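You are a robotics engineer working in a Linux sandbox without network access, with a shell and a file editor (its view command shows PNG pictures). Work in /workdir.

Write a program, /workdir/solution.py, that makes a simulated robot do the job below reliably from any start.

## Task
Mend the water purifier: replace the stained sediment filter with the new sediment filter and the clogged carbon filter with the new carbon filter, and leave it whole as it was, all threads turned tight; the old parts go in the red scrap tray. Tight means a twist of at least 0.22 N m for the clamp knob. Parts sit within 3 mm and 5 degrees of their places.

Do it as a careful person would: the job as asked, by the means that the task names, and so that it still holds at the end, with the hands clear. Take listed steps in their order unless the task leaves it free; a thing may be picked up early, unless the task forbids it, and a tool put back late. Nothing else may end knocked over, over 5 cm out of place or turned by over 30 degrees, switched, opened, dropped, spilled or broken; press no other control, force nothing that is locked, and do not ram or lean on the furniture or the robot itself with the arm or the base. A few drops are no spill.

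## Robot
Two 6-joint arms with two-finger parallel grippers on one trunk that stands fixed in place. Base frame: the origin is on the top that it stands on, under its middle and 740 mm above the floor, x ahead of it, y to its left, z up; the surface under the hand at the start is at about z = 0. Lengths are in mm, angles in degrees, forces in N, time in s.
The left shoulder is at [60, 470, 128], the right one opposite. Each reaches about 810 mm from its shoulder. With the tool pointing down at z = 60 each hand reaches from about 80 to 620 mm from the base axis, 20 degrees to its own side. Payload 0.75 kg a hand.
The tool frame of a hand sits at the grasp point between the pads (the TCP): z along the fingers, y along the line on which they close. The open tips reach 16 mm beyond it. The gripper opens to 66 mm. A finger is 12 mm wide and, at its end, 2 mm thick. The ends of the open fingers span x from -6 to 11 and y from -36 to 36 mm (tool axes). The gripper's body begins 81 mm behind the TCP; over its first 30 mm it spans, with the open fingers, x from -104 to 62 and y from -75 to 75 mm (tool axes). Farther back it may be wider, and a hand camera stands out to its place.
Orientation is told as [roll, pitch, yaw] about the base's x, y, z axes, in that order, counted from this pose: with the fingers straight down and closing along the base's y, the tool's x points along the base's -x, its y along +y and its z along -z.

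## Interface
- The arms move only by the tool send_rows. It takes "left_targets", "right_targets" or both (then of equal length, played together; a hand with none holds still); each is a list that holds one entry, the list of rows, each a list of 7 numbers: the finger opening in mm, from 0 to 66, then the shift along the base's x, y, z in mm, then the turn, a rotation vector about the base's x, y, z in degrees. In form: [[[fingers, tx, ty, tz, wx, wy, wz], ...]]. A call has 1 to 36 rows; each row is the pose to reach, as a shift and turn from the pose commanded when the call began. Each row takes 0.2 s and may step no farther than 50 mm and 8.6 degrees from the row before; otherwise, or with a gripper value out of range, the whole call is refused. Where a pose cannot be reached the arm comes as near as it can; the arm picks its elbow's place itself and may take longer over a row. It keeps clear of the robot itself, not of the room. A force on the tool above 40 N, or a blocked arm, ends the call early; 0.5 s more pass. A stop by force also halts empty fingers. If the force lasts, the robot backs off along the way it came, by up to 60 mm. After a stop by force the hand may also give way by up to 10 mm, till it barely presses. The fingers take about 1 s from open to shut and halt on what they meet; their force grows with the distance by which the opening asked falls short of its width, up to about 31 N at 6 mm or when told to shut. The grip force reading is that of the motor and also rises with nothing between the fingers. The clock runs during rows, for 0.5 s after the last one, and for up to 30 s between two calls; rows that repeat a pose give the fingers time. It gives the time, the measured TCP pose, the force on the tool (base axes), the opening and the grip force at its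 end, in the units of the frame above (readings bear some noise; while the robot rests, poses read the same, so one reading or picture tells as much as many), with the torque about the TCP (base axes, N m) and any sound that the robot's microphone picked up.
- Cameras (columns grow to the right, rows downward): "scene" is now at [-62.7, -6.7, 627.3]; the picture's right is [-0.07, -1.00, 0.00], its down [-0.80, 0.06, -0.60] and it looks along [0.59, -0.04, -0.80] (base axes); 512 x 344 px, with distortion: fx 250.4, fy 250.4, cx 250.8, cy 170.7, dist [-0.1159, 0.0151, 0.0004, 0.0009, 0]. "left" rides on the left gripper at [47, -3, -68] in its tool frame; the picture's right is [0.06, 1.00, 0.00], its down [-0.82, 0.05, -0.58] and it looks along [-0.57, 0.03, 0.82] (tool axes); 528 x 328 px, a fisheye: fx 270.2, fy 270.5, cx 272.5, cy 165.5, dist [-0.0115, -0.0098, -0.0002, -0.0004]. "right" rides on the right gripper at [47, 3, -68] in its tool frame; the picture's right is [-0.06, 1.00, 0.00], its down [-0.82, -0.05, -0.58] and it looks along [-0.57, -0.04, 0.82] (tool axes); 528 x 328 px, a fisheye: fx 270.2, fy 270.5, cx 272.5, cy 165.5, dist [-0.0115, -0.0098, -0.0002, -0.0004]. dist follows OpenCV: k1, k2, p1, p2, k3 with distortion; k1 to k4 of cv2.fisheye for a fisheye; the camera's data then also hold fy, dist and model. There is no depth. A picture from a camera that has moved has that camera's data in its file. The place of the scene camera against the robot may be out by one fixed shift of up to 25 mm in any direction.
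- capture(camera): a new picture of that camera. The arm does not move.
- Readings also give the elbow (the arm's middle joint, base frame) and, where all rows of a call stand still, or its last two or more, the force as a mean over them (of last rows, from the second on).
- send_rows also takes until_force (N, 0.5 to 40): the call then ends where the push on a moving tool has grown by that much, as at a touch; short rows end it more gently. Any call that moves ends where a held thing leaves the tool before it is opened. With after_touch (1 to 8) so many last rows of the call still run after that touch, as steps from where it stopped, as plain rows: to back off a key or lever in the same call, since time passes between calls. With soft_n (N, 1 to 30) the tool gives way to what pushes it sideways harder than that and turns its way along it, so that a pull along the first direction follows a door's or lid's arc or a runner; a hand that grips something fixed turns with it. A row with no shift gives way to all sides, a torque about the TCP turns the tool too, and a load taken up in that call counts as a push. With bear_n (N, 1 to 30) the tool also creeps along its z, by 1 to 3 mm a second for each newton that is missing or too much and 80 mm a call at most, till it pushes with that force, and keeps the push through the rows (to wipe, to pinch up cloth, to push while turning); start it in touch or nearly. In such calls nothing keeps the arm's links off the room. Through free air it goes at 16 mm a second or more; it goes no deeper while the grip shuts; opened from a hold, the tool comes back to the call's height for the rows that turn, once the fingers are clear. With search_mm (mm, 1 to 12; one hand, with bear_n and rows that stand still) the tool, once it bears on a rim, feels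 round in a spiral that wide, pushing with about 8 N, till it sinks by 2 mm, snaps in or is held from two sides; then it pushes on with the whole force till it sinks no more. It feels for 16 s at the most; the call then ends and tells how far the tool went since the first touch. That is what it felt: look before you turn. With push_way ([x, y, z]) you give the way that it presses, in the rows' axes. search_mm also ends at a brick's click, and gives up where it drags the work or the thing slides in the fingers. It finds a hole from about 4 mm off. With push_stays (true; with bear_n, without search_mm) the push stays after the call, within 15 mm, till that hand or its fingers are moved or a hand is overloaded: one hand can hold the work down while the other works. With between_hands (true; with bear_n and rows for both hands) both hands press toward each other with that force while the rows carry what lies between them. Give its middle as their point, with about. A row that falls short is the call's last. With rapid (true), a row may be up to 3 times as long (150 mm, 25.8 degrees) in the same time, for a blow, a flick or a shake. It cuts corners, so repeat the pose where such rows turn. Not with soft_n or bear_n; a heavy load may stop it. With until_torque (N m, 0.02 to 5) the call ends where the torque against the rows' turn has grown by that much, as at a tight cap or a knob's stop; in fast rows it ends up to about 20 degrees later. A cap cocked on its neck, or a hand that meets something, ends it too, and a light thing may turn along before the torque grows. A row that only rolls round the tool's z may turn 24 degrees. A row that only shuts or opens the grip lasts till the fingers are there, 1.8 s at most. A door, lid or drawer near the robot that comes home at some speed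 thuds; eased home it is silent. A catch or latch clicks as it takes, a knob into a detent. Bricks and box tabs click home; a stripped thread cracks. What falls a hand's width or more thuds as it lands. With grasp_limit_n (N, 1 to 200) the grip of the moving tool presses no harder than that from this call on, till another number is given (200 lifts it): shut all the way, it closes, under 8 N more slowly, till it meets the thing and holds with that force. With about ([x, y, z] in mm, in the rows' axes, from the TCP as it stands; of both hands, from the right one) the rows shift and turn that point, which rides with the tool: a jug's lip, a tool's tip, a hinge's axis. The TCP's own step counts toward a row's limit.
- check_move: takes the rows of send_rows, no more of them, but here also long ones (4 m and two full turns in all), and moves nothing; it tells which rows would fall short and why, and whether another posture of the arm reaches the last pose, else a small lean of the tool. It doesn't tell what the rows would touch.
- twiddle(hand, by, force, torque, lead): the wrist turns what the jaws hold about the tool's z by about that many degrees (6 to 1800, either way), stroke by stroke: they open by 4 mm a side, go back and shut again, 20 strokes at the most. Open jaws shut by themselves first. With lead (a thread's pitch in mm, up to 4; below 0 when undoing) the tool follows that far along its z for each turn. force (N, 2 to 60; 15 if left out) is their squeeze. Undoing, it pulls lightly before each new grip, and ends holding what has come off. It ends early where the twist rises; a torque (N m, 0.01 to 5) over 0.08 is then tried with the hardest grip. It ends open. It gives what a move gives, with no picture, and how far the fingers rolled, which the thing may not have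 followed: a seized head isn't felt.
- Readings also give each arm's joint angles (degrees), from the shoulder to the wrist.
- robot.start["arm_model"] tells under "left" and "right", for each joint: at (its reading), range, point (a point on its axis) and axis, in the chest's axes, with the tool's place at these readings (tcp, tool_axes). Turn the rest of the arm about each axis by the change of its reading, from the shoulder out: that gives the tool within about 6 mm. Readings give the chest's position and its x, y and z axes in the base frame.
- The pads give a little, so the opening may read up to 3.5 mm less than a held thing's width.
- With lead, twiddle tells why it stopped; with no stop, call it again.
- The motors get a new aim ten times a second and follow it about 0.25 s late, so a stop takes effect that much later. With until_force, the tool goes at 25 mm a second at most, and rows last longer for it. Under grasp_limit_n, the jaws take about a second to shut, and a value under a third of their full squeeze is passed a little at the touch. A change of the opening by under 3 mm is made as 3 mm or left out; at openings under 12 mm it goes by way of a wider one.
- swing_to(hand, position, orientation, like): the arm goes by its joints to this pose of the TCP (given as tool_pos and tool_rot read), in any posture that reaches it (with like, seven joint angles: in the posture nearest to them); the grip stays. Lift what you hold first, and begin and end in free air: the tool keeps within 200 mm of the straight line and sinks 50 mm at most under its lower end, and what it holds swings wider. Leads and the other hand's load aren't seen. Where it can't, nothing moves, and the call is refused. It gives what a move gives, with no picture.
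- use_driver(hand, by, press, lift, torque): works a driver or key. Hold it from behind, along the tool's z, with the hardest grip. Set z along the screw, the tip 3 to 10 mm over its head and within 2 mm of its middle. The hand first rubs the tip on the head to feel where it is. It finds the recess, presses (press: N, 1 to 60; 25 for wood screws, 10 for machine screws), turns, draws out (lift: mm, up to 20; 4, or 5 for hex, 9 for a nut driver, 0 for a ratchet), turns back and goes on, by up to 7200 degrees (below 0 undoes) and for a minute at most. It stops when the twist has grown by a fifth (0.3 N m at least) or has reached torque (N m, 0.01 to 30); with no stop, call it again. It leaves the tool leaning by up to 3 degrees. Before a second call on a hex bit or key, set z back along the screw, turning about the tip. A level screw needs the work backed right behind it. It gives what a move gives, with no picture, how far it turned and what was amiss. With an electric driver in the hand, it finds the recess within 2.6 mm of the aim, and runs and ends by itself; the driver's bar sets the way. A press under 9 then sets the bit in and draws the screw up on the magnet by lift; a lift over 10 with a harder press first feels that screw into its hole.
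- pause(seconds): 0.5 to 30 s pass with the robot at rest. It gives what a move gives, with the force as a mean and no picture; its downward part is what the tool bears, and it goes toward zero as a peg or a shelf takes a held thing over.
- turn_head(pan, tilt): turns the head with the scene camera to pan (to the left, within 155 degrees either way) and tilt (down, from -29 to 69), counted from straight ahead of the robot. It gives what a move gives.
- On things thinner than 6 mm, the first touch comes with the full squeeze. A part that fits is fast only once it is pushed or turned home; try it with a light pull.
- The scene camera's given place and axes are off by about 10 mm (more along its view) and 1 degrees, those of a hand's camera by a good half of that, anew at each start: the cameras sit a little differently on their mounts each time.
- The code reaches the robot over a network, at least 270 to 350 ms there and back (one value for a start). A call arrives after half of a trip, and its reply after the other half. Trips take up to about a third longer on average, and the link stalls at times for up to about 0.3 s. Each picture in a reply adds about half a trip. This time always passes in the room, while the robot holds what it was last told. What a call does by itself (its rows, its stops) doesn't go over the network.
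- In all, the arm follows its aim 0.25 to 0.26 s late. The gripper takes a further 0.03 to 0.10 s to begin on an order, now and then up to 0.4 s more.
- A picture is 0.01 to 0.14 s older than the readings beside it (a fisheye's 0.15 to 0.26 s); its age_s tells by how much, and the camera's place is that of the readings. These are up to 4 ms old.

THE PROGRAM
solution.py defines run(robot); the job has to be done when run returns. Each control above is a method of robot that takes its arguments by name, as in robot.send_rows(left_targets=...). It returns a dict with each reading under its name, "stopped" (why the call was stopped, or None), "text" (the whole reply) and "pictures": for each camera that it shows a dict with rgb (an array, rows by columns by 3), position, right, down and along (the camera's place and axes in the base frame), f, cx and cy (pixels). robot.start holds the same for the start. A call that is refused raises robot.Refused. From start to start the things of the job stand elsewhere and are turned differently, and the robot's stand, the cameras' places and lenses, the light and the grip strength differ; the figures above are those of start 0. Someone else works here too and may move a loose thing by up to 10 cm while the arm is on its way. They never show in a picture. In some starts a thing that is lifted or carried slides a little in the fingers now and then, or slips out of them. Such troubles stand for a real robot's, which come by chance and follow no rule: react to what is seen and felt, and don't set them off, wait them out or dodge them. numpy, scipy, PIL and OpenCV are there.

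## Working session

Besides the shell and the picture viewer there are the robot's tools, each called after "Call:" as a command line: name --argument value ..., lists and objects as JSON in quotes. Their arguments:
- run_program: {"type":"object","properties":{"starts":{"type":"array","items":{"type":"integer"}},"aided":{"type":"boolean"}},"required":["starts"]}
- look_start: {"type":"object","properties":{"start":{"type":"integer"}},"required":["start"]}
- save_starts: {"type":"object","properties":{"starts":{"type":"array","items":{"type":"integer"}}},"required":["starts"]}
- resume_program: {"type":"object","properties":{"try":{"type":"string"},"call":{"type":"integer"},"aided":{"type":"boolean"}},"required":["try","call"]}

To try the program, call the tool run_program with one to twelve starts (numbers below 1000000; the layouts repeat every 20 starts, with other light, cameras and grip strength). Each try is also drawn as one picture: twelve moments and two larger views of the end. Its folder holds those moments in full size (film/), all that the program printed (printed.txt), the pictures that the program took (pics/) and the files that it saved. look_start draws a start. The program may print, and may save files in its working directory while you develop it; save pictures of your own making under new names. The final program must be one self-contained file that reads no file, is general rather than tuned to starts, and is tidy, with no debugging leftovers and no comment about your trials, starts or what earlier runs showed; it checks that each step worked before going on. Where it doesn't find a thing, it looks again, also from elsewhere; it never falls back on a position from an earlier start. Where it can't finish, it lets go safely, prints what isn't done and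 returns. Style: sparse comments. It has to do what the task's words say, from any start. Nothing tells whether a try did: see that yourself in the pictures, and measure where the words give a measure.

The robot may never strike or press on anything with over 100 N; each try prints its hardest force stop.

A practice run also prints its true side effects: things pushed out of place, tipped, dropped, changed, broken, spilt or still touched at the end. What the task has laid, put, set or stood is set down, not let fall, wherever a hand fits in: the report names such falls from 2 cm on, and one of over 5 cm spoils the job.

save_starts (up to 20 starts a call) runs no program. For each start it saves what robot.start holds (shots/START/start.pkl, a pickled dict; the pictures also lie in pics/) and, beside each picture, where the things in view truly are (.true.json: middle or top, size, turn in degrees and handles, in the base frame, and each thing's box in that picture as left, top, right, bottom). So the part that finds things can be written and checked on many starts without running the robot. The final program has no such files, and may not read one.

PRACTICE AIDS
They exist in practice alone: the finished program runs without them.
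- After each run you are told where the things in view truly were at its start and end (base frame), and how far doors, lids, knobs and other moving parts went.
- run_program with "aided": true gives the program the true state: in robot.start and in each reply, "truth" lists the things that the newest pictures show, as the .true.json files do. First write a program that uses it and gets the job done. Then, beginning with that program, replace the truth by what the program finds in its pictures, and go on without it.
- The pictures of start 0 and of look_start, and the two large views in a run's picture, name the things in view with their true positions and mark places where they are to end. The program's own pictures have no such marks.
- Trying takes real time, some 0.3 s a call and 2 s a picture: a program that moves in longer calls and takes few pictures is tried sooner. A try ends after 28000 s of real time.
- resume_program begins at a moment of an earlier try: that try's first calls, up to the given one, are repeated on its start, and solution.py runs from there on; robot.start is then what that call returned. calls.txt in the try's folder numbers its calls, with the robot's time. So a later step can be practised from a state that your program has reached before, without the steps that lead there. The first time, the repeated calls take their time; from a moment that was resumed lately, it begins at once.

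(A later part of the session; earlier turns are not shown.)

```bash
cd /workdir; cat dev/p6_job.py
```

```text
# ---------------------------------------------------------------- the table

class Table:
    """What stands where, and how the hands move things about."""

    def __init__(self, robot):
        self.robot = robot
        readings = dict(robot.start)
        self.hands = {name: Hand(robot, name, readings) for name in SHOULDER}
        self.purifier = Thing('purifier', CLOSED_BODY)
        self.standing, self.reserved, self.seats = [self.purifier], [], {}
        self.scene_shift, self.gaze, self.before = np.zeros(3), (0, 0), None

    # ------------------------------------------------------------ finding things

    def scene(self):
        picture = Picture(self.robot.capture(camera='scene')['pictures']['scene'])
        picture.pose = shifted(picture.pose, self.scene_shift)
        return picture

    def face(self, pan, tilt):
        if norm(np.subtract(self.gaze, (pan, tilt))) > 0.1:
            self.robot.turn_head(pan=float(pan), tilt=float(tilt))
            self.gaze = pan, tilt

    def spot(self, picture, thing, radius, lift=0):
        """Search the scene camera's picture for a thing. Gives its pose, or None."""
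        T, share, tint = locate(picture, thing.model, inv(picture.pose), thing.pose, radius, lift, 180, 1)
        if share < 0.45 or tint < 0.4:
            return None
        T, eye = picture.pose @ T, picture.pose[:3, 3]
        top = apply(T, Z * thing.model.height)
        level = eye + (top - eye) * (thing.pose[2, 3] + thing.model.height - eye[2]) / (top[2] - eye[2])
        turn = wrap(yaw_of(T) - yaw_of(thing.pose), thing.model.period or 1)
        thing.pose = upright(*level[:2], thing.pose[2, 3], yaw_of(thing.pose) + turn)
        thing.views = {}
        return T

    def find(self, thing, radius=130):
        """Look for a thing with the scene camera, from several directions if need be."""
        self.clear()
        pan = np.clip(heading(thing.pose[:2, 3] + [60, 0]), -70, 70)
        for turn, reach in ((None, radius), ((pan, 62), radius), ((pan / 2, 50), 480), ((35, 62), 480), ((-35, 62), 480)):
            if turn:
                self.face(*turn)
            if self.spot(self.scene(), thing, reach) is not None:
                return
        thing.astray = thing in self.seats
        raise Trouble(f'the {thing.name} is not to be seen')

    def view(self, hand, point, distance):
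        """Bring a hand's camera over a point; farther off, if something is in the way."""
        self.clear(hand)
        while self.room(apply(hand.viewpoint(point, distance), hull(66))) < self.leeway:
            distance += 15
        hand.opening = 66
        hand.travel(hand.viewpoint(point, distance), self.headroom(hand))

    def sight(self, hand, thing):
        """Go and look at a thing from some way off; find it anew if it is not there."""
        hand.recall(self.purifier if thing.astray else thing)
        for distance in (190, 230, 160):
            self.view(hand, thing.summit, distance + 0.8 * thing.own.radius * thing.astray)
            if hand.look(thing, 55, 15, 8):
                return
            if not thing.astray:
                self.find(thing)
        thing.astray = thing in self.seats
        raise Trouble(f'the {hand.name} hand cannot make out the {thing.name}')

    def nearest(self, point):
        return min(self.hands.values(), key=lambda hand: norm(point - SHOULDER[hand.name]))

    def overview(self):
        self.clear()
        self.face(0, 62)
        return self.scene()

    def search(self, thing):
        """Find a stray thing, however it lies. Look where the scene has changed, where it was lost and behind the purifier."""
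        self.forget(thing)
        search, lost, purifier = Search(self, thing), thing.summit, self.purifier.pose[:3, 3]
        picture = self.overview()
        search.add(picture.changes(self.before), inv(picture.pose), lost, 380, 0)
        lost[2] = max(top * (gap < 1) for gap, top in self.gaps(lost)) + 30
        behind = purifier + 125 * unit((purifier - picture.pose[:3, 3]) * [1, 1, 0])
        visited = []
        for _ in range(6):
            first, *others = (thing.own.summit(lead.pose) for lead in search.leads)
            sure = search.leads[0].credit > 0.7 or search.leads[0].support > 0.3
            points = [first] if sure else [first, lost, behind, *others[:3]]
            points = [point for point in points if all(norm(point - other) > 55 for other in visited)]
            if not points:
                break
            visited.append(points[0])
            hand = self.nearest(points[0])
            hand.recall(self.purifier)
            self.view(hand, points[0], 180 + thing.own.radius)
            search.add(hand.picture(), hand.mount @ inv(hand.pose), points[0], 80, 22)
        leads = [lead for lead in search.leads if lead.support > 0 and lead.worth > 0.15]
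        if not leads:
            raise Trouble(f'the {thing.name} is not to be found')
        thing.pose = search.way_up(leads[0].pose)

    # ------------------------------------------------------------ room

    @property
    def leeway(self):
        """How far to keep off the known things; a stray one may lie on them."""
        return 75 if any(thing.astray for thing in self.seats) else 25

    def headroom(self, hand):
        """The TCP's height at which the hand and its load pass over everything."""
        return (hand.grasp[2, 3] if hand.held else 16) + self.purifier.model.height + self.leeway

    def clear(self, but=None):
        for hand in self.hands.values():
            rest = np.array([250, hand.side * 400, 300])
            if hand is not but and norm(hand.pose[:3, 3] - rest) > 40:
                R = rot(-Z * bearing(hand.name, hand.pose[:3, 3])) @ hand.pose[:3, :3] if hand.held else DOWN
                hand.travel(pose(rest, rot(Z * bearing(hand.name, rest)) @ R), self.headroom(hand))

    def gaps(self, points, but=None, solid=False):
        """For each solid on the table, the points' level distances from it and the height of its top."""
        for thing in self.standing:
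            shapes = [(thing.pose, shape) for shape in thing.own.shapes if thing is not but]
            shapes += [(thing.pose @ at, shape) for part, at in thing.parts.items() if part is not but for shape in part.own.shapes]
            for T, shape in shapes:
                if shape.solid or not solid:
                    yield np.maximum(shape.gap(apply(inv(T), points)), 0), T[2, 3] + shape.z1

    def room(self, points, but=None):
        return np.min([np.hypot(gap, np.maximum(points[..., 2] - top, 0)).min(-1) for gap, top in self.gaps(points, but)], 0)

    def costs(self, hand, thing, tools):
        """How awkward it is to hold a thing in each of these tool poses. Over AWKWARD it cannot be done."""
        outside = hull(thing.top.opening)
        points = outside @ tools[:, :3, :3].transpose(0, 2, 1) + tools[:, None, :3, 3]
        room = np.minimum(self.room(points, thing), off_robot(points))
        angles = np.array([joints(hand.name, T) for T in tools])
        spin = np.abs([spin_of(hand.name, T) for T in tools])
        lean = np.degrees(np.arccos(np.clip(-tools[:, 2, 2], -1, 1)))
        faults = [5 * (3 - room), 3 * (np.minimum(0.15 * norm(outside - PAD, axis=1), 12) - points[..., 2]).max(1),
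                  np.maximum(JOINT_RANGE[0] - angles, angles - JOINT_RANGE[1]).max(1), lean - 55, (spin - 75) / 20,
                  [SLACK - slack(hand.name, shifted(T, Z * 30)) for T in tools]]
        return np.maximum(20 - room, 0) + 0.08 * spin + 0.4 * lean + 3 * np.maximum(faults, 0).sum(0)

    def hold_costs(self, hand, thing, place, grip=None):
        tools = place @ (grip or thing.top).holds
        return self.costs(hand, thing, tools.reshape(-1, 4, 4)).reshape(tools.shape[:2])

    def turn_costs(self, thing):
        """A round thing may be set down turned by any of TURNS; a square one by quarters, but rather not."""
        return np.where(YAWS % 90, np.inf, 6 * (YAWS > 0)) if thing.own.period else 0 * YAWS

    def choose(self, hand, thing, goal):
        """The best way to take a thing, as (cost, grip, tool pose in its frame): as it has fallen, or so as to suit a goal."""
        grip = thing.fallen if goal is None else thing.top
        costs = self.hold_costs(hand, thing, self.pose_of(thing), grip)
        if goal is not None:
            there = self.hold_costs(hand, thing, goal)
            there = np.min([np.roll(there, -i, 0) + cost for i, cost in enumerate(self.turn_costs(thing))], 0)
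            costs = 0.85 * np.maximum(costs, there) + 0.15 * np.minimum(costs, there)
        return costs.min(), grip, grip.holds[np.unravel_index(costs.argmin(), costs.shape)]

    def facing(self, hand, place):
        """The turn with which the held thing is best brought to a place."""
        return TURNS[np.argmin(self.costs(hand, hand.held, place @ TURNS @ inv(hand.grasp)) + self.turn_costs(hand.held))]

    def best_hand(self, thing, place):
        return min(self.hands.values(), key=lambda hand: self.hold_costs(hand, thing, place).min())

    def free_places(self, thing, hands):
        """Places on the table near the robot and in reach of these hands, and their merits; the roomiest first."""
        ways = circle(1, 0, 36)[:, :2]
        outlines = [apply(other.pose, other.own.corners) for other in self.standing + self.reserved if other is not thing]
        outlines += [shape.corners() for shape in ROBOT]
        bounds = [(outline[:, :2] @ ways.T).max(0) for outline in outlines]
        places = np.array([(x, y) for x in range(20, 360, 10) for y in range(-400, 401, 10)], float)
        reach = np.array([norm(places - SHOULDER[hand.name][:2], axis=1) for hand in hands])
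        strain = np.interp(reach, [120, 240, 560, 610, 900], [120, 0, 0, 12, 600]).sum(0) + 0.03 * places[:, 0]
        if len(set(hands)) > 1:
            strain += np.maximum(150 - norm(places, axis=1), 0)
        spans = [(apply(turn, thing.own.shapes[0].corners())[:, :2] @ ways.T).min(0) for turn in TURNS]
        room = np.array([np.min([(places @ ways.T + span - bound).max(1) for bound in bounds], 0) for span in spans])
        merits = np.minimum(room, (45 if thing.own.period else 60) + room / 10) - strain - 1000 * (room < 10)
        if room.max() < 10:
            raise Trouble(f'there is no room to put the {thing.name} down')
        ranks = np.unique(np.geomspace(1, 6000, 900).astype(int))
        turns, spots = np.unravel_index(np.argsort(-merits, None)[ranks], merits.shape)
        return np.array([upright(*places[i], 0, YAWS[k]) for k, i in zip(turns, spots)]), merits[turns, spots]

    def carry(self, hand, target):
        """Take the load to a tool pose, low over the table but clear of all that stands on it."""
        start, outside = hand.pose, hand.outside
        shares = np.linspace(0, 1, 31)
        straight = np.array([between(hand.name, start, target, s) for s in shares])
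        aside = unit(np.cross(Z, (target - start)[:3, 3]))
        routes = []
        for bulge in range(-180, 181, 30):
            way = straight.copy()
            way[:, :3, 3] = (way[:, :3, 3] + np.outer(np.sin(np.pi * shares), aside * bulge)) * [1, 1, 0]
            points = outside @ way[:, :3, :3].transpose(0, 2, 1) + way[:, None, :3, 3]
            ground = np.max([top * (gap < 20) for gap, top in self.gaps(points)], 0)
            floor = (ground + 20 - points[..., 2]).max(1)
            floor[[0, -1]] = np.maximum(floor[[0, -1]], [start[2, 3], target[2, 3]])
            run = np.cumsum([0, *norm(np.diff(way[:, :3, 3], axis=0), axis=1)])
            way[:, 2, 3] = (floor - 1.3 * np.abs(run[:, None] - run)).max(1)
            trespass = np.maximum(35 - off_robot(points), 0)
            trespass += np.maximum(way[:, 0, 3] - max(start[0, 3], target[0, 3]) - 15, 0) + np.maximum(-way[:, 0, 3], 0)
            trespass += [max(SLACK / 2 - slack(hand.name, T), 0) / 4 for T in way]
            routes.append((run[-1] * (100 + (way[:, 2, 3] + points[..., 2].min(1)).mean()) / 100 + 2 * trespass.sum(), way))
        way = min(routes, key=lambda route: route[0])[1]
        hand.go(target, 30, via=[hand.reachable(T) for T in way])

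    # ------------------------------------------------------------ taking and putting

    def host(self, thing):
        return next((other for other in self.standing if thing in other.parts), thing)

    def pose_of(self, thing):
        host = self.host(thing)
        return host.pose @ host.parts.get(thing, np.eye(4))

    def close_in(self, hand, thing, grip, hold):
        """Bring the open fingers round a thing, measuring on the way."""
        target = lambda: self.pose_of(thing) @ hold
        hand.grip, hand.opening = grip, grip.opening
        first = target() @ pose(-Z * (grip.over + 28))
        hand.go(first, 20, via=[hand.reachable(shifted(first, Z * np.clip(hand.pose[2, 3] - first[2, 3], 0, 60)))])
        for _ in range(4):
            if not hand.look(self.host(thing), 18, 8, 5):
                raise Trouble(f'the {thing.name} is not where it was seen')
            if grip.width < 15:  # a wall leaves the fingers room enough, and cannot be measured from nearer
                return hand.settle(target(), 2, 2, step=10)
            above = target() @ pose(-Z * (grip.over + 15))
            if norm(difference(above, hand.pose)[:2]) < 2.5:
                break
            hand.settle(above, 1.5, 2)
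        for _ in range(4):
            hand.settle(target(), 1.1, 3, step=8)
            if not hand.look(self.host(thing), 6, 4, 2):
                raise Trouble(f'the {thing.name} is not where it was seen')
            if norm((target() - hand.pose)[:2, 3]) < 2.4 and abs((target() - hand.pose)[2, 3]) < 4.4:
                return
        raise Trouble(f'the {hand.name} hand does not get to the {thing.name}')

    def seize(self, hand, thing, hold):
        hand.fingers(0)
        if abs(hand.width - hand.grip.width) > 4.5:
            raise Trouble(f'the fingers did not close on the {thing.name}')
        thing.pose = self.pose_of(thing)
        grasp = inv(hand.pose) @ thing.pose
        hand.held, hand.grasp = thing, shifted(grasp, -Y * apply(grasp @ hold, PAD)[1])
        self.forget(thing)

    def forget(self, thing):
        self.host(thing).parts.pop(thing, None)
        self.standing = [other for other in self.standing if other is not thing]
        thing.views = {}

    def lift(self, hand, by):
        hand.go(shifted(hand.pose, Z * by), 7)

    def set_down(self, hand, place):
        thing = hand.held
        self.carry(hand, shifted(place, Z * 30) @ inv(hand.grasp))
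        hand.inspect()
        hand.go(shifted(place, Z * 16) @ inv(hand.grasp), 8)
        before, left = np.inf, self.bear(hand, place, 11)
        while before - left > 1.5 and left > -15:
            before, left = left, self.bear(hand, place, 6)
        if left > 15:
            raise Trouble(f'the {thing.name} does not come down')
        T = hand.pose @ hand.grasp
        hand.rise += place[2, 3] - T[2, 3]
        thing.pose, thing.astray = upright(*T[:2, 3], place[2, 3], yaw_of(T)), hand.grip is thing.fallen
        self.standing.append(thing)
        hand.release()
        hand.look(thing)

    def park(self, hand, *others):
        """Set the load down on a free place, where the other hands can reach it too."""
        places, merits = self.free_places(hand.held, [hand, *others])
        places = places @ hand.held.own.stance(np.zeros(3), hand.grip.lean)
        self.set_down(hand, places[np.argmax(merits - self.costs(hand, hand.held, places @ inv(hand.grasp)))])

    def pick(self, hand, thing, goal):
        """Take a thing up in a way that suits the place where it is to go."""
        self.sight(hand, self.host(thing))
        cost, grip, hold = self.choose(hand, thing, goal)
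        if cost > AWKWARD:
            raise Trouble(f'the {hand.name} hand has no way to take the {thing.name}')
        self.close_in(hand, thing, grip, hold)
        self.seize(hand, thing, hold)
        self.extract(hand)

    def extract(self, hand):
        """Lift the load clear of where it stands; a filter is also drawn out from among the others."""
        foot = (hand.pose @ hand.grasp - self.purifier.pose)[:3, 3]
        inside = norm(foot[:2]) < 70
        self.lift(hand, hand.held.depth if inside else 24)
        if inside and foot[2] < 70:
            hand.go(shifted(hand.pose, foot * [0.8, 0.8, 0]), 15)

    def put_aside(self, hand, thing, *others):
        self.pick(hand, thing, self.free_places(thing, [hand, *others])[0][0])
        self.park(hand, *others)

    def fetch(self, hand, thing, goal):
        """Get a thing into a hand that is to bring it to the goal. If it stands badly for that, it is moved first."""
        other = self.best_hand(thing, self.pose_of(thing))
        apart = max(self.hold_costs(other, thing, self.pose_of(thing)).min(), self.hold_costs(hand, thing, goal).min())
        if self.choose(hand, thing, goal)[0] > min(apart + (14 if thing.own.period else 6), AWKWARD):
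            self.put_aside(other, thing, hand)
        self.pick(hand, thing, goal)

    def bear(self, hand, seat, rows, force=3, stir=0.0, twist=0.0, **options):
        """Let the load sink onto what is under it, stirring and twisting it if asked. Gives its height over the seat."""
        start = hand.pose
        middle = (start @ hand.grasp)[:3, 3]
        path = []
        for i in range(rows):
            size = np.sin(np.pi * (i + 1) / rows)
            aside = rot(Z * 55 * i) @ X * stir * size
            path.append(shifted(turned(rot(Z * twist * size * np.sin(0.6 * i)), middle) @ start, aside))
        hand.send(path, bear_n=force, push_way=[0, 0, -1], **options)
        return (hand.pose @ hand.grasp)[2, 3] - seat[2, 3]

    def sink(self, hand, seat, rim):
        """Ease the load down into its seat. If it misses the way in, it stops rim above it. Tells whether it went home."""
        left = (hand.pose @ hand.grasp)[2, 3] - seat[2, 3]
        left, searched = self.bear(hand, seat, min(int(left / 2.2) + 3, 30)), False
        for _ in range(5):
            if left < min(rim / 2, 4):
                return True
            before, left = left, self.bear(hand, seat, 20, 5, 2.5, 4 if left < 12 and hand.held.own.period else 0)
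            if before - left < 1.5 and left > min(rim / 2, 4):
                if searched or left < rim - 4:
                    return False
                left, searched = self.bear(hand, seat, 3, 4, search_mm=6), True
                hand.send([hand.pose] * 6, soft_n=2)
        return False


    # ------------------------------------------------------------ mishaps

    def hand_over(self, giver):
        """Pass a thing that is held as it has fallen to the other hand, which takes it by its top. Gives that hand."""
        thing, taker = giver.held, self.hands[OTHER[giver.name]]
        if giver.grip is SIDE_GRIP:
            offer = pose(R=pointing(-90 * giver.side, 40))
        else:
            offer = pose(R=align(-Z, -giver.side * Y) @ DOWN)
            offer = pose(R=align((offer @ giver.grasp)[:3, 2], offer[:3, 2], 0.5)) @ offer
        self.carry(giver, shifted(offer, MEETING - apply(offer @ giver.grasp, thing.own.middle)))
        thing.pose = giver.pose @ giver.grasp
        target = holding(apply(thing.pose, Z * thing.contact), heading(-thing.pose[:3, 2]), 66)
        hold = inv(thing.pose) @ target
        taker.recall(self.purifier)
        taker.go(target @ pose(-Z * 110))
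        if not any(taker.look(thing, radius, 25, 15) for radius in (18, 55)):
            raise Trouble(f'the {taker.name} hand cannot make out the {thing.name}')
        self.close_in(taker, thing, thing.top, hold)
        self.seize(taker, thing, hold)
        giver.release()
        self.clear(taker)
        return taker

    def rescue(self, thing):
        """Stand a stray thing on a free place. A filter may stand on either end."""
        ends = thing.own.ends(thing.pose) if thing.fallen is SIDE_GRIP else [thing.pose]
        options = []
        for hand, thing.pose in itertools.product(self.hands.values(), ends):
            for goal in (self.free_places(thing, [hand])[0][0], None):
                options.append((self.choose(hand, thing, goal)[0], hand, thing.pose, goal))
        _, hand, thing.pose, goal = min(options, key=lambda option: option[0])
        self.pick(hand, thing, goal)
        self.park(self.hand_over(hand) if goal is None else hand)

    def free_hands(self):
        """Draw the empty hands back, and put down what the others hold."""
        for hand in sorted(self.hands.values(), key=lambda hand: bool(hand.held)):
            if hand.held:
                self.extract(hand)
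                self.park(hand)
            elif hand.grip:
                hand.release()
            self.clear(self.hands[OTHER[hand.name]])
```

```bash
cd /workdir; cat dev/p7_steps.py
```

```text
# ---------------------------------------------------------------- the job

class Job(Table):
    def __init__(self, robot):
        super().__init__(robot)
        self.cover = Thing('cover', COVER, 68, 34, 62, (0, 90, 115, 140, 164, 180), under_grip((70.5, 0, 24), 7, 60, 44))
        self.knob = Thing('clamp knob', KNOB, 9, 34, 30, (0, 90, 180), under_grip((0, 0, 13), 34, 13, 24))
        self.head = Thing('filter head', HEAD, 22, 40, 66, (0, 166, 180), under_grip((38, 38, 4), 55, 10, 24))
        self.old = {'sediment': Thing('stained sediment filter', filter_model('brown'), 78, 44, 32),
                    'carbon': Thing('clogged carbon filter', filter_model('soot'), 78, 44, 32)}
        self.new = {'sediment': Thing('new sediment filter', filter_model('white'), 78, 44, 32),
                    'carbon': Thing('new carbon filter', filter_model('blue'), 78, 44, 32)}
        self.scrap = Thing('scrap tray', tray_model('red', 30))
        self.spares = Thing('spares tray', tray_model('purple', 13))
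        self.seats = {self.head: pose(HEAD_SEAT), self.knob: pose(KNOB_SEAT), self.cover: pose(COVER_SEAT)}
        self.purifier.parts = dict(self.seats)
        self.seats.update({filters[kind]: pose(SOCKETS[kind]) for filters in (self.old, self.new) for kind in filters})
        self.standing += [self.scrap, self.spares, *self.new.values()]
        self.surveyed = self.oriented = self.tight = False

    def survey(self):
        """Find everything. What a hand's camera shows of the purifier corrects the scene camera's place."""
        purifier = self.purifier
        self.clear()
        for hand in self.hands.values():
            hand.calibrate()
        self.find(purifier, 480)
        self.near, self.far = sorted(self.hands.values(), key=lambda hand: norm(purifier.pose[:3, 3] - SHOULDER[hand.name]))
        self.sight(self.near, purifier)
        self.clear()
        seen = self.spot(self.scene(), copy.copy(purifier), 70, 40)
        if seen is None or norm((purifier.pose - seen)[:3, 3] + self.scene_shift) > 55:
            raise Trouble('the cameras disagree about the purifier')
        self.scene_shift += (purifier.pose - seen)[:3, 3]
        for thing in (self.scrap, self.spares):
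            self.find(thing, 480)
        for thing in self.new.values():
            thing.pose = shifted(self.spares.pose, Z * 4)
            self.find(thing)
        self.before = self.overview()
        self.head.pose = self.free_places(self.head, [self.near])[0][0]
        self.reserved, self.surveyed = [self.head], True

    def remove_cover(self):
        self.put_aside(self.far, self.cover)

    def at_knob(self, hand, spin):
        """The tool pose round the knob, finger tips just over the head, with the wrist rolled by spin."""
        point = apply(self.purifier.pose, (KNOB_SEAT + self.purifier.parts[self.knob][:3, 3]) / 2 + Z * self.knob.contact)
        yaw = bearing(hand.name, point)
        return pose(point, pointing(yaw, hand.tilt_for(point, yaw))) @ pose(-Z * PAD[2], rot(Z * spin))

    def knob_height(self, hand):
        """Measure the knob's lift off its seat, against the head."""
        picture, seat = hand.picture(), self.purifier.parts[self.knob]
        if not any(hand.look(self.purifier, *search, picture) for search in ((6, 4, 2), (18, 8, 12))):
            raise Trouble('the clamp knob cannot be made out')
        camera = hand.mount @ inv(hand.pose)
        guesses = [camera @ self.purifier.pose @ seat @ pose(Z * dz) for dz in (0, -2.5, 2.5)]
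        T = max((refine(picture, KNOB.edges, G, G, [1, 1, 5, 0.1, 0.1, 0.01]) for G in guesses), key=lambda fit: fit[1])[0]
        return (inv(camera @ self.purifier.pose) @ T)[2, 3] - KNOB_SEAT[2]

    def take_knob(self, hand, spin):
        """Roll the open hand to spin and shut it on the knob. Gives the knob's lift off its seat."""
        hand.roll(hand.pose, spin - hand.spin)
        for _ in range(6):
            height = self.knob_height(hand)
            if (np.abs(difference(self.at_knob(hand, spin), hand.pose)[:3]) > [1.8, 1.8, 4.8]).any():
                hand.settle(self.at_knob(hand, spin), 1.1, 3, step=6)
                continue
            hand.fingers(0)
            if abs(hand.width - self.knob.top.width) < 3:
                hand.grasp = inv(hand.pose) @ self.pose_of(self.knob)
                return height
            hand.fingers(52)
            hand.go(shifted(hand.pose, Z * 4))
        raise Trouble('the fingers do not close on the clamp knob')

    def reach_knob(self, hand):
        self.sight(hand, self.purifier)
        point = apply(self.pose_of(self.knob), Z * self.knob.contact)
        yaw = bearing(hand.name, point)
        self.close_in(hand, self.knob, self.knob.top, inv(self.pose_of(self.knob)) @ holding(point, yaw, hand.tilt_for(point, yaw)))

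    def unscrew(self):
        hand, parts = self.near, self.purifier.parts
        self.reach_knob(hand)
        for _ in range(14):
            height = (self.take_knob(hand, SWEEP / 2) + parts[self.knob][2, 3] - KNOB_SEAT[2]) / 2
            off = height > THREAD - 1 and self.comes_off(hand)
            if not off:
                hand.roll(hand.pose, -SWEEP, STROKE)
                parts[self.knob] = pose(KNOB_SEAT + Z * min(height + STROKE, THREAD))
                off = height + STROKE > THREAD - 0.5 and self.comes_off(hand)
            if off:
                hand.roll(hand.pose, -hand.spin)
                return self.park(hand)
            hand.fingers(52)
        raise Trouble('the clamp knob does not come off')

    def comes_off(self, hand):
        """Pull lightly at the knob, and lift it off if it follows."""
        start, seat, hand.held = hand.pose, self.purifier.parts.pop(self.knob), self.knob
        hand.send([start] * 11, bear_n=2, push_way=[0, 0, 1])
        picture = hand.picture()
        hand.inspect(picture)
        hand.look(self.purifier, 8, 14, 4, picture)
        gap = (hand.pose @ hand.grasp)[2, 3] - KNOB_SEAT[2]
        if gap > THREAD + 4:
            self.lift(hand, max(34 - gap, 1))
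            return True
        hand.go(start, 3)
        hand.held, self.purifier.parts[self.knob] = None, seat
        return False

    def remove_head(self):
        self.reserved = []
        self.put_aside(self.near, self.head)

    def orient(self):
        """Tell by the filters' colours which way round the open purifier stands."""
        hand, purifier = self.near, self.purifier
        purifier.own, purifier.parts = OPEN_BODY, {old: self.seats[old] for old in self.old.values()}
        hand.recall(purifier)
        hand.travel(hand.viewpoint(apply(purifier.pose, Z * 126), 200), self.headroom(hand))
        picture, camera = hand.picture(), hand.mount @ inv(hand.pose)
        turns = [pose(R=rot(Z * yaw)) for yaw in (0, 90, 180, 270)]
        fits = [locate(picture, purifier.model, camera, purifier.pose @ turn, 20, 8, 5, 4) for turn in turns]
        turn = turns[np.argmax([fit.share + fit.tint for fit in fits])]
        purifier.pose, purifier.views = purifier.pose @ turn, {}
        for part in (self.head, self.cover):
            self.seats[part] = inv(turn) @ self.seats[part]
        if not hand.look(purifier, 20, 8, 5, picture):
            raise Trouble('the open purifier cannot be made out')
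        self.oriented = True

    def scrap_place(self, hand):
        """A corner of the scrap tray: the farthest one, or the one opposite what is already in it."""
        corners = [self.scrap.pose @ pose((x, y, 4)) for x in (-28, 28) for y in (-28, 28)]
        shunned = [self.pose_of(part)[:3, 3] for part in self.scrap.parts] or [SHOULDER[hand.name]]
        return max(corners, key=lambda corner: min(norm(corner[:3, 3] - at) for at in shunned))

    def discard(self, old):
        hand = self.best_hand(old, self.scrap.pose @ pose(Z * 4))
        self.fetch(hand, old, self.scrap_place(hand))
        hand.recall(self.scrap)
        for _ in range(3):
            place = self.scrap.pose @ pose(Z * 59)
            place = shifted(place, -(rot(Z * bearing(hand.name, place[:3, 3])) @ X) * 65)
            self.carry(hand, place @ self.facing(hand, place) @ inv(hand.grasp))
            if hand.look(self.scrap, 55, 0, 8):
                place = self.scrap_place(hand)
                self.set_down(hand, place @ self.facing(hand, place))
                self.standing.remove(old)
                self.scrap.parts[old] = inv(self.scrap.pose) @ old.pose
                return
            self.find(self.scrap)
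        raise Trouble('the scrap tray cannot be made out')

    def toward(self, hand, seat):
        """A function that gives the tool pose which holds the load some way off its seat."""
        hand.recall(self.purifier)
        turn = self.facing(hand, self.purifier.pose @ seat)
        return lambda by: self.purifier.pose @ shifted(seat, by) @ turn @ inv(hand.grasp)

    def line_up(self, hand, at, height):
        """Hold the load at a height over its seat, measuring both."""
        for _ in range(4):
            hand.settle(at(Z * height), 0.8, 2, step=12)
            picture = hand.picture()
            hand.inspect(picture)
            if not hand.look(self.purifier, 8, 5, 3, picture):
                raise Trouble('the purifier cannot be made out')
            if norm((at(Z * height) - hand.pose)[:2, 3]) < 1.2:
                break

    def insert(self, new):
        purifier, seat = self.purifier, self.seats[new]
        hand = self.best_hand(new, purifier.pose @ seat)
        self.fetch(hand, new, purifier.pose @ seat)
        at = self.toward(hand, seat)
        self.carry(hand, at(seat[:3, 3] * [0.8, 0.8, 0] + Z * 34))
        if not hand.look(purifier, 25, 10, 6):
            raise Trouble('the purifier is not where it was seen')
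        for _ in range(3):
            self.line_up(hand, at, 24)
            if self.sink(hand, purifier.pose @ seat, 12):
                purifier.parts[new] = seat
                hand.release()
                hand.look(purifier)
                return
        raise Trouble(f'the {new.name} does not go into its socket')

    def behold(self):
        """Measure the purifier by the scene camera. Gives the camera's direction and the purifier's pose in its frame."""
        self.clear()
        self.face(heading(self.purifier.pose[:2, 3] + [60, 0]), 55)
        picture = self.scene()
        seen = self.spot(picture, copy.copy(self.purifier), 40, 15)
        if seen is None:
            raise Trouble('the purifier is not where it was seen')
        return self.gaze, inv(picture.pose) @ seen

    def trace(self, view, part, guess, spread, hand=None):
        """Fit the head or the cover to the scene camera's picture. The poses are in the purifier's frame."""
        gaze, camera = view
        self.face(*gaze)
        picture = self.scene()
        if hand:
            hide_hull(picture, apply(camera @ guess @ inv(hand.grasp), jaws(hand.width)))
        guess, edges = camera @ guess, (COVER_OUTLINE if part is self.cover else part.own).edges
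        fits = [refine(picture, edges, T, guess, spread, (4, 3, 2, 2)) for _, T in slide(picture, edges, guess, 14, 4)]
        T, share, _ = max(fits, key=lambda fit: fit[1])
        if share < 0.45:
            raise Trouble(f'the {part.name} cannot be made out over the purifier')
        return inv(camera) @ T

    def guide(self, hand, view):
        """Place the purifier under a load that hides it from the hand's camera."""
        guess = inv(self.purifier.pose) @ hand.pose @ hand.grasp
        seen = self.trace(view, hand.held, guess, [12, 12, 0.8 if hand.held is self.cover else 0.1, 0.01, 0.01, 4], hand)
        hand.adopt(self.purifier, hand.grasp @ inv(seen))

    def work_in(self, hand, at, rim):
        """Lower the load past the rim of its seat, circling and twisting a little so that it finds the way in."""
        heights = np.interp(range(36), [0, 11], [(hand.pose - at(Z * 0))[2, 3], rim - 10])
        sizes = np.sin(np.interp(range(36), [6, 35], [0, np.pi]))
        path = [at(Z * height + rot(Z * 40 * i) @ X * 4.5 * size) @ hand.grasp @ pose(R=rot(Z * 3 * size * np.sin(1.1 * i))) @ inv(hand.grasp)
                for i, (height, size) in enumerate(zip(heights, sizes))]
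        hand.send(hand.shaken(path, np.interp(range(36), [29, 34], [0.7, 0])))

    def fit(self, hand, part, heights, rim):
        """Bring the head or the cover down onto the purifier, guided by the scene camera."""
        purifier, seat = self.purifier, self.seats[part]
        view = self.behold()
        self.fetch(hand, part, shifted(purifier.pose @ seat, Z * 52))
        hand.inspect()
        at = self.toward(hand, seat)
        self.carry(hand, at(Z * 68))
        for _ in range(4):
            hand.inspect()
            self.guide(hand, view)
            for height in heights:
                for _ in range(3):
                    hand.settle(at(Z * height), 0.8, 2, step=8)
                    self.guide(hand, view)
                    off = difference(at(Z * height) @ hand.grasp, hand.pose @ hand.grasp)
                    if norm(off[:2]) < 1.8 and norm(off[3:]) < 1.5:
                        break
            self.work_in(hand, at, rim)
            if self.sink(hand, purifier.pose @ seat, rim) if part is self.head else self.bear(hand, purifier.pose @ seat, 5) < 2.8:
                part.pose, part.astray = purifier.pose @ seat, True
                hand.release()
                self.clear()
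                play = 0.3 if part is self.head else 8
                off = difference(seat, self.trace(view, part, seat, [play, play, 4, 3, 3, 4]))
                if (np.abs(off) > [3.5, 3.5, 4, 2.5, 2.5, 4]).any():
                    raise Trouble(f'the {part.name} sits askew')
                purifier.parts[part], part.astray = seat, False
                return
            hand.go(at(Z * 60), 7)
        raise Trouble(f'the {part.name} does not go on')

    def fit_head(self):
        self.fit(self.near, self.head, [52], 40)
        self.purifier.own, self.purifier.parts = CLOSED_BODY, {self.head: self.purifier.parts[self.head]}

    def fit_cover(self):
        self.fit(self.far, self.cover, [52, 20], 7)

    def fit_knob(self):
        hand, purifier, seat = self.near, self.purifier, pose(KNOB_SEAT + Z * THREAD)
        self.fetch(hand, self.knob, purifier.pose @ seat)
        hand.inspect()
        at = self.toward(hand, seat)
        self.carry(hand, at(Z * 30))
        if not hand.look(purifier, 25, 10, 6):
            raise Trouble('the purifier is not where it was seen')
        self.line_up(hand, at, 15)
        if not self.sink(hand, purifier.pose @ seat, 6.5):
            raise Trouble('the clamp knob does not go onto its rod')
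        hand.held, purifier.parts[self.knob] = None, seat
        hand.fingers(52)

    def tighten(self):
        """Screw the knob down, then turn it on in small steps until its twist is well past tight."""
        hand, parts = self.near, self.purifier.parts
        if norm((hand.pose - self.at_knob(hand, 0))[:3, 3]) > 15:
            self.reach_knob(hand)
        twist = lambda: -hand.read('torque') @ hand.pose[:3, 2]
        running = [0.1]
        for _ in range(14):
            height = (self.take_knob(hand, -SWEEP / 2) + parts[self.knob][2, 3] - KNOB_SEAT[2]) / 2
            stopped = hand.roll(hand.pose, SWEEP, rate=20 if height > 2 else 12, bear_n=2, push_way=[0, 0, -1], until_torque=0.15)['stopped']
            height -= PITCH * (SWEEP / 2 + hand.spin) / 360
            parts[self.knob] = pose(KNOB_SEAT + Z * max(height, 0))
            if not stopped:
                running.append(twist())
            while stopped and height < 2 and hand.spin < SWEEP / 2:
                if twist() > np.median(running) + TWIST:
                    self.tight = True
                    break
                hand.roll(hand.pose, 7)
            hand.fingers(52)
            if self.tight:
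                self.lift(hand, 40)
                hand.roll(hand.pose, -hand.spin)
                hand.grip = None
                return
        raise Trouble('the clamp knob does not get tight')

    def steps(self):
        """The steps in their order: what each is to achieve, how it is done, and whether that is so now."""
        fitted = lambda part: part in self.purifier.parts
        aside = lambda part: part in self.standing
        yield 'find the parts', self.survey, lambda: self.surveyed
        yield 'take the cover off', self.remove_cover, lambda: aside(self.cover)
        yield 'unscrew the clamp knob', self.unscrew, lambda: aside(self.knob)
        yield 'take the filter head off', self.remove_head, lambda: aside(self.head)
        yield 'find the old filters', self.orient, lambda: self.oriented
        for old, new in zip(self.old.values(), self.new.values()):
            yield f'scrap the {old.name}', functools.partial(self.discard, old), lambda old=old: old in self.scrap.parts
            yield f'fit the {new.name}', functools.partial(self.insert, new), functools.partial(fitted, new)
        yield 'put the filter head back', self.fit_head, lambda: fitted(self.head)
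        yield 'put the clamp knob back', self.fit_knob, lambda: fitted(self.knob)
        yield 'tighten the clamp knob', self.tighten, lambda: self.tight
        yield 'put the cover back', self.fit_cover, lambda: fitted(self.cover)

    def recover(self):
        """After a mishap: free the hands, stand up what has fallen, and measure the purifier anew."""
        self.free_hands()
        for thing in filter(lambda thing: thing.astray, self.seats):
            self.search(thing)
            if thing is self.knob and lean_of(thing.pose) < 25 and norm((thing.pose - self.purifier.pose)[:3, 3] - KNOB_SEAT) < 22:
                self.purifier.parts[thing], thing.astray = pose(KNOB_SEAT + Z * THREAD), False  # back on its thread
            else:
                self.rescue(thing)
        if self.head in self.standing and not self.oriented:
            self.purifier.own, self.purifier.parts = STRIPPED_BODY, {}
        if self.surveyed:
            self.sight(self.near, self.purifier)

    def attempt(self, what, step, done=lambda: False, mend=lambda: None):
        """Try a step a few times, mending what went wrong in between. Tells whether it worked."""
        for number in range(5):
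            try:
                if number:
                    mend()
                if not done():
                    step()
                return True
            except (Trouble, self.robot.Refused) as trouble:
                print(f'Trying to {what}: {trouble}.')
        return False

    def work(self):
        steps = list(self.steps())
        while steps and self.attempt(*steps[0], self.recover):
            steps.pop(0)
        self.attempt('free the hands', self.free_hands)
        print('Not done: ' + '; '.join(what for what, *_ in steps) + '.' if steps else 'The purifier is mended.')


def run(robot):
    Job(robot).work()
```

```bash
cd /workdir; cat mk.sh; cat dev/dbg.py; cat dev/g4.py; cat dev/pr.sh dev/sum.sh; ls runs | tail -12
```

```text
#!/bin/bash
# mk.sh script [run checkpoint-name]
cd /workdir; cat dev/p[0-9]_*.py dev/dbg.py > solution.py
if [ -n "$2" ]; then f=$(ls runs/$2/ck_$3_*.pkl | tail -1); n=${f##*_}; n=${n%.pkl}; echo "CALL0=$n" >> solution.py; echo "STATE='$(base64 -w0 $f)'" >> solution.py; echo "resume runs/$2 call $n"; fi
cat dev/$1.py >> solution.py; python3 -m py_compile solution.py
# ---- practice scaffolding
import pickle,base64,sys,io,time
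np.set_printoptions(precision=1,suppress=True,linewidth=200)
FITS=[]
class Spy:
    def __init__(s,r,n0=0):
        s.r=r; s.start=r.start; s.Refused=r.Refused; s.log=[]; s.n0=n0; s.truth={t['name']:t for t in r.start.get('truth',[])}; s.last=dict(r.start)
    def __getattr__(s,n):
        if n.startswith('__'): raise AttributeError(n)
        f=getattr(s.r,n)
        def g(**k):
            drop=n=='send_rows' and dropping(k)
            o=f(**k); s.last.update(o)
            if drop:
                s.log.append((n,k,o)); k={drop:[[[0.]*7]*3]}; o=f(**k); s.last.update(o)
            if n=='capture': s.truth={t['name']:t for t in o.get('truth',[])}
            s.log.append((n,k,o))
            if o.get('stopped'): print('      STOP',s.n,o['stopped'][:110])
            for w in ('thud','click','crack'):
                if w in o.get('text',''): print('      SOUND',s.n,[l for l in o['text'].split('\n') if w in l])
            return o
        return g
    @property
    def n(s): return s.n0+len(s.log)
    def tr(s,*names):
        return ' '.join(f"{n.split()[0][:4]}{n.split()[1][:4]}{[int(v) for v in t['centre']]}y{t.get('yaw') or 0:.0f}t{t.get('tilt')}" for n,t in s.truth.items() if any(k in n for k in names) and 'centre' in t)
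PLAN={}; SPY=None; DROPS={}; JOB=[]
def dropping(k):
    key=next(x for x in k if 'targets' in x); h=JOB[0].hands[key.split('_')[0]]
    if not h.held or not DROPS.get(h.held.name) or len(k)>1: return
    rows=np.array(k[key][0]); run=np.cumsum(norm(np.diff(rows[:,1:4],axis=0,prepend=0),axis=1)); D=DROPS[h.held.name]
    if run[-1]<D[0]: D[0]-=run[-1]; return
    i=int(np.argmax(run>=D.pop(0))); rows=np.vstack([rows,[rows[-1]]*3])[:min(i+3,36)]; rows[i:,0]=66; k[key]=[rows.tolist()]; print('   DROP',h.held.name); return key
def show(h,tag=''):
    T=h.pose
    print('   ',tag,'#%d t%.0f'%(SPY.n,h.readings['time_s']),h.name,T[:3,3],'z',T[:3,2]*57.3,'q6',h.read('joint angles')[6],'F',h.read('contact_force'),'Tz %.2f'%h.read('torque')[2],'w',h.width)
_locate=locate
LAST=[0,0]
def locate(picture,model,camera,guess,*a):
    t=time.time(); o=_locate(picture,model,camera,guess,*a); LAST[:]=o[1],o[2],time.time()-t
    FITS.append((SPY.n,picture.rgb.astype('u1'),np.packbits(picture.clear),{k:getattr(picture,k) for k in('focal','centre','dist','fisheye','pose','size')},[(type(x).__name__,vars(x)) for x in model.shapes],model.spots,model.period,camera,guess,a,tuple(o)))
    return o
_look=Hand.look
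def look(h,thing,*a,**k):
    G=thing.pose; ok=_look(h,thing,*a,**k); W=thing.pose
    key={'purifier':['cover','head','knob'] if len(thing.parts)>2 else ['head','knob','water']}.get(thing.name,[thing.name])
    print(f"      look #{SPY.n} {h.name[0]} {thing.name} {'ok' if ok else 'FAIL'} q{LAST[0]:.2f} c{LAST[1]:.2f} {LAST[2]:.1f}s",*((apply(W,thing.own.middle),'l%.0f'%lean_of(W),'d',difference(G,W)) if thing.astray else (W[:2,3],'y%.1f'%yaw_of(W),'d',W[:2,3]-G[:2,3],'skew',rotvec(h.skew)[:2],'rise %.1f'%h.rise)),SPY.tr(*key))
    return ok
Hand.look=look
_inspect=Hand.inspect
def inspect(h,*a,**k):
    ok=_inspect(h,*a,**k); W=h.pose@h.grasp
    print(f"      inspect #{SPY.n} {h.held.name} {'ok' if ok else 'FAIL'}",h.grasp[:3,3],'axis',h.grasp[:2,2]*57.3,'at',W[:3,3],'y%.1f'%yaw_of(W),SPY.tr(h.held.name))
    return ok
Hand.inspect=inspect
_spot=Table.spot
def spot(j,p,thing,*a,**k):
    o=_spot(j,p,thing,*a,**k); print(f"      spot #{SPY.n} {thing.name} {'FAIL' if o is None else 'ok'} q{LAST[0]:.2f} c{LAST[1]:.2f} {LAST[2]:.1f}s",thing.pose[:3,3],'y%.0f'%yaw_of(thing.pose),SPY.tr(thing.name)); return o
Table.spot=spot
_send=Hand.send
def send(h,*a,**k):
    th=h.held
    try: return _send(h,*a,**k)
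    except Trouble:
        print('SLIP',SPY.n,th.name,'at',th.pose[:3,3],'t=%.0f'%SPY.last['time_s'],(SPY.log[-1][2]['stopped'] or '')[:60],'w',h.width); raise
Hand.send=send
_search=Table.search
def search(j,th):
    t=time.time()
    try: _search(j,th)
    finally: print('   SEARCH #%d %.0fs'%(SPY.n,time.time()-t),th.name,apply(th.pose,th.own.middle),'lean %.0f'%lean_of(th.pose),SPY.tr(th.name))
Table.search=search
_add=Search.add
def add(s,p,cam,place,r,lift):
    t=time.time(); _add(s,p,cam,place,r,lift); th=s.thing
    cv2.imwrite('hunt_%d.png'%SPY.n,np.where(p.clear[...,None],p.rgb,p.rgb*.4)[...,::-1].astype('u1'))
    print('      hunt #%d %.0fs'%(SPY.n,time.time()-t),'at',place.round(),' | '.join('%.2f/%.2f %s l%.0f'%(c,b,apply(T,th.own.middle).round(),lean_of(T)) for T,c,b in s.leads[:3]),SPY.tr(th.name))
Search.add=add
def _traced(name):
    f=getattr(Job,name)
    def g(j,h,*a,**k):
        o=f(j,h,*a,**k); show(h,name+(' %.1f'%o if isinstance(o,float) else '')); return o
    setattr(Job,name,g)
for _n in ('close_in','seize','bear','lift','carry'): _traced(_n)
_guide=Job.guide
def guide(j,h,v):
    G=inv(j.purifier.pose)@h.pose@h.grasp; _guide(j,h,v); T=inv(j.purifier.pose)@h.pose@h.grasp; q=0; s=j.seats[h.held]; t={n.split()[-1]:v for n,v in SPY.truth.items()}; tr=''
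    if 'purifier' in t and h.held.name.split()[-1] in t:
        P=t['purifier']; L=t[h.held.name.split()[-1]]; c=np.array(P['centre'])-rot(Z*P['yaw'])@[28,0,0]
        tr=((rot(-Z*P['yaw'])@(np.array(L['centre'])-c))[:2],L['centre'][2]-s[2,3]-(39 if h.held is j.cover else 16.5),'y%.0f t%d'%(wrap(L['yaw']-P['yaw']),L['tilt']))
    print('      guide #%d q%.2f'%(SPY.n,q),'guess',(G-s)[:3,3],'seen',(T-s)[:3,3],'y%.1f'%wrap(yaw_of(T)-yaw_of(s)),'lean',T[:2,2]*57.3,'true',*tr)
Job.guide=guide
_choose=Table.choose
def choose(j,h,thing,goal):
    t=time.time(); c,g,H=_choose(j,h,thing,goal); T=j.pose_of(thing)@H
    print('      choose',h.name,thing.name,'cost %.0f spin %.0f lean %.0f %.1fs'%(c,spin_of(h.name,T),180-lean_of(T),time.time()-t)); return c,g,H
Table.choose=choose
_pinit=Picture.__init__
def pinit(p,d): _pinit(p,d); p.data=d
Picture.__init__=pinit
def unpic(d,T,c):
    p=Picture(d); p.pose=T; p.clear=np.unpackbits(c)[:p.clear.size].reshape(p.clear.shape)>0; return p
class _P(pickle.Pickler):
    def persistent_id(s,o):
        if isinstance(o,Spy): return 'robot'
        if o is SPY.readings: return 'readings'
        if isinstance(o,type) and o.__name__ in ('Job','Hand','Thing','Grip','Model','Box','Cylinder','Picture'): return 'class '+o.__name__
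        if isinstance(o,Picture): return ('pic',o.data,o.pose,np.packbits(o.clear))
        if isinstance(o,Model):
            for k,v in globals().items():
                if v is o: return 'class '+k
class _U(pickle.Unpickler):
    def persistent_load(s,i): return unpic(*i[1:]) if isinstance(i,tuple) else SPY if i=='robot' else SPY.readings if i=='readings' else globals()[i[6:]]
def checkpoint(job,name):
    with open(f'ck_{name}_{SPY.n}.pkl','wb') as f: _P(f).dump(job)
    print(f'== {name} done at call {SPY.n}, t={SPY.last["time_s"]:.0f}')
def begin(robot):
    global SPY
    SPY=Spy(robot,globals().get('CALL0',0))
    if 'STATE' in globals():
        SPY.readings=dict(robot.start); JOB.append(_U(io.BytesIO(base64.b64decode(STATE))).load()); return JOB[0]
    job=Job(SPY); JOB.append(job); SPY.readings=job.hands['left'].readings; return job
def finish():
    pickle.dump([(n,k,{a:b for a,b in o.items() if a!='pictures' or KEEP or k.get('camera')=='scene'}) for n,k,o in SPY.log],open('log.pkl','wb')); pickle.dump(FITS,open('fits.pkl','wb'))
KEEP=False
_recover=Job.recover
def recover(j):
    checkpoint(j,'trouble'); _recover(j); checkpoint(j,'recovered')
Job.recover=recover
def full(job,first=0,last=99):
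    try:
        for i,s in enumerate(job.steps()):
            if i<first or i>last: continue
            DROPS.clear()
            if i in PLAN: DROPS[PLAN[i][0]]=[PLAN[i][1]]; print('PLAN',i,PLAN[i])
            if not job.attempt(*s,job.recover): print('GAVE UP',s[0]); break
            checkpoint(job,'s%d'%i)
        else: print('ALL DONE')
        job.attempt('free the hands',job.free_hands)
    finally: finish(); print('.'*2500)
def renew(job):
    class R:
        start={}
    H=Hand; globals()['Hand']=lambda *a:None; new=Job(R); globals()['Hand']=H
    for a,b in zip([job.cover,job.head,job.knob,*job.old.values(),*job.new.values()],[new.cover,new.head,new.knob,*new.old.values(),*new.new.values()]):
        for h in job.hands.values():
            if h.grip is a.top: h.grip=b.top
            elif h.grip and h.grip is vars(a).get('under',vars(a).get('fallen')): h.grip=b.fallen
        for k in 'own contact depth leans top fallen'.split(): setattr(a,k,getattr(b,k))
def run(robot):
    job=begin(robot); rng=np.random.default_rng(int(robot.start['pictures']['scene']['rgb'].sum()))
    names={1:'cover',2:'clamp knob',3:'filter head',5:'stained sediment filter',6:'new sediment filter',7:'clogged carbon filter',8:'new carbon filter',9:'filter head',10:'clamp knob',12:'cover'}
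    for i,n in names.items():
        if i in globals().get('ONLY',names): PLAN[i]=(n,round(rng.uniform(30,160)))
    full(job,globals().get('FIRST',0),globals().get('LAST_STEP',99))
#!/bin/bash
# pr.sh run [from] [to] : printed lines, shortened
sed -n "/${2:-.}/,/${3:-ZZZZ}/p" /workdir/runs/$1/printed.txt | sed 's/watepuri\[[^]]*\]y[-0-9]*t[0-9]* //; s/^ *//; s/ filter//; s/: the force on the tool changed.*//; s/\[ */[/g; s/  */ /g' | grep -v "^\.\.\.\.\." | cut -c1-${W:-170}
#!/bin/bash
for r in /workdir/runs/$1_*; do echo "--- $(basename $r)"; grep -aE "^(SLIP|Trying|GAVE|ALL DONE|   SEARCH|Traceback|[A-Za-z]*Error|== recovered|Not done|The purifier)|STOP.*limit|STOP.*block" $r/printed.txt | sed 's/ filter//g; s/\[ */[/g; s/  */ /g; s/ done at call//; s/slipped out of the fingers/slipped/' | grep -v "slipped\.$" | cut -c1-150; done
054_start54
055_start55
056_start58
056_start59
056_start60
056_start61
057_start59
058_start59
059_start62
059_start63
059_start64
059_start65
```

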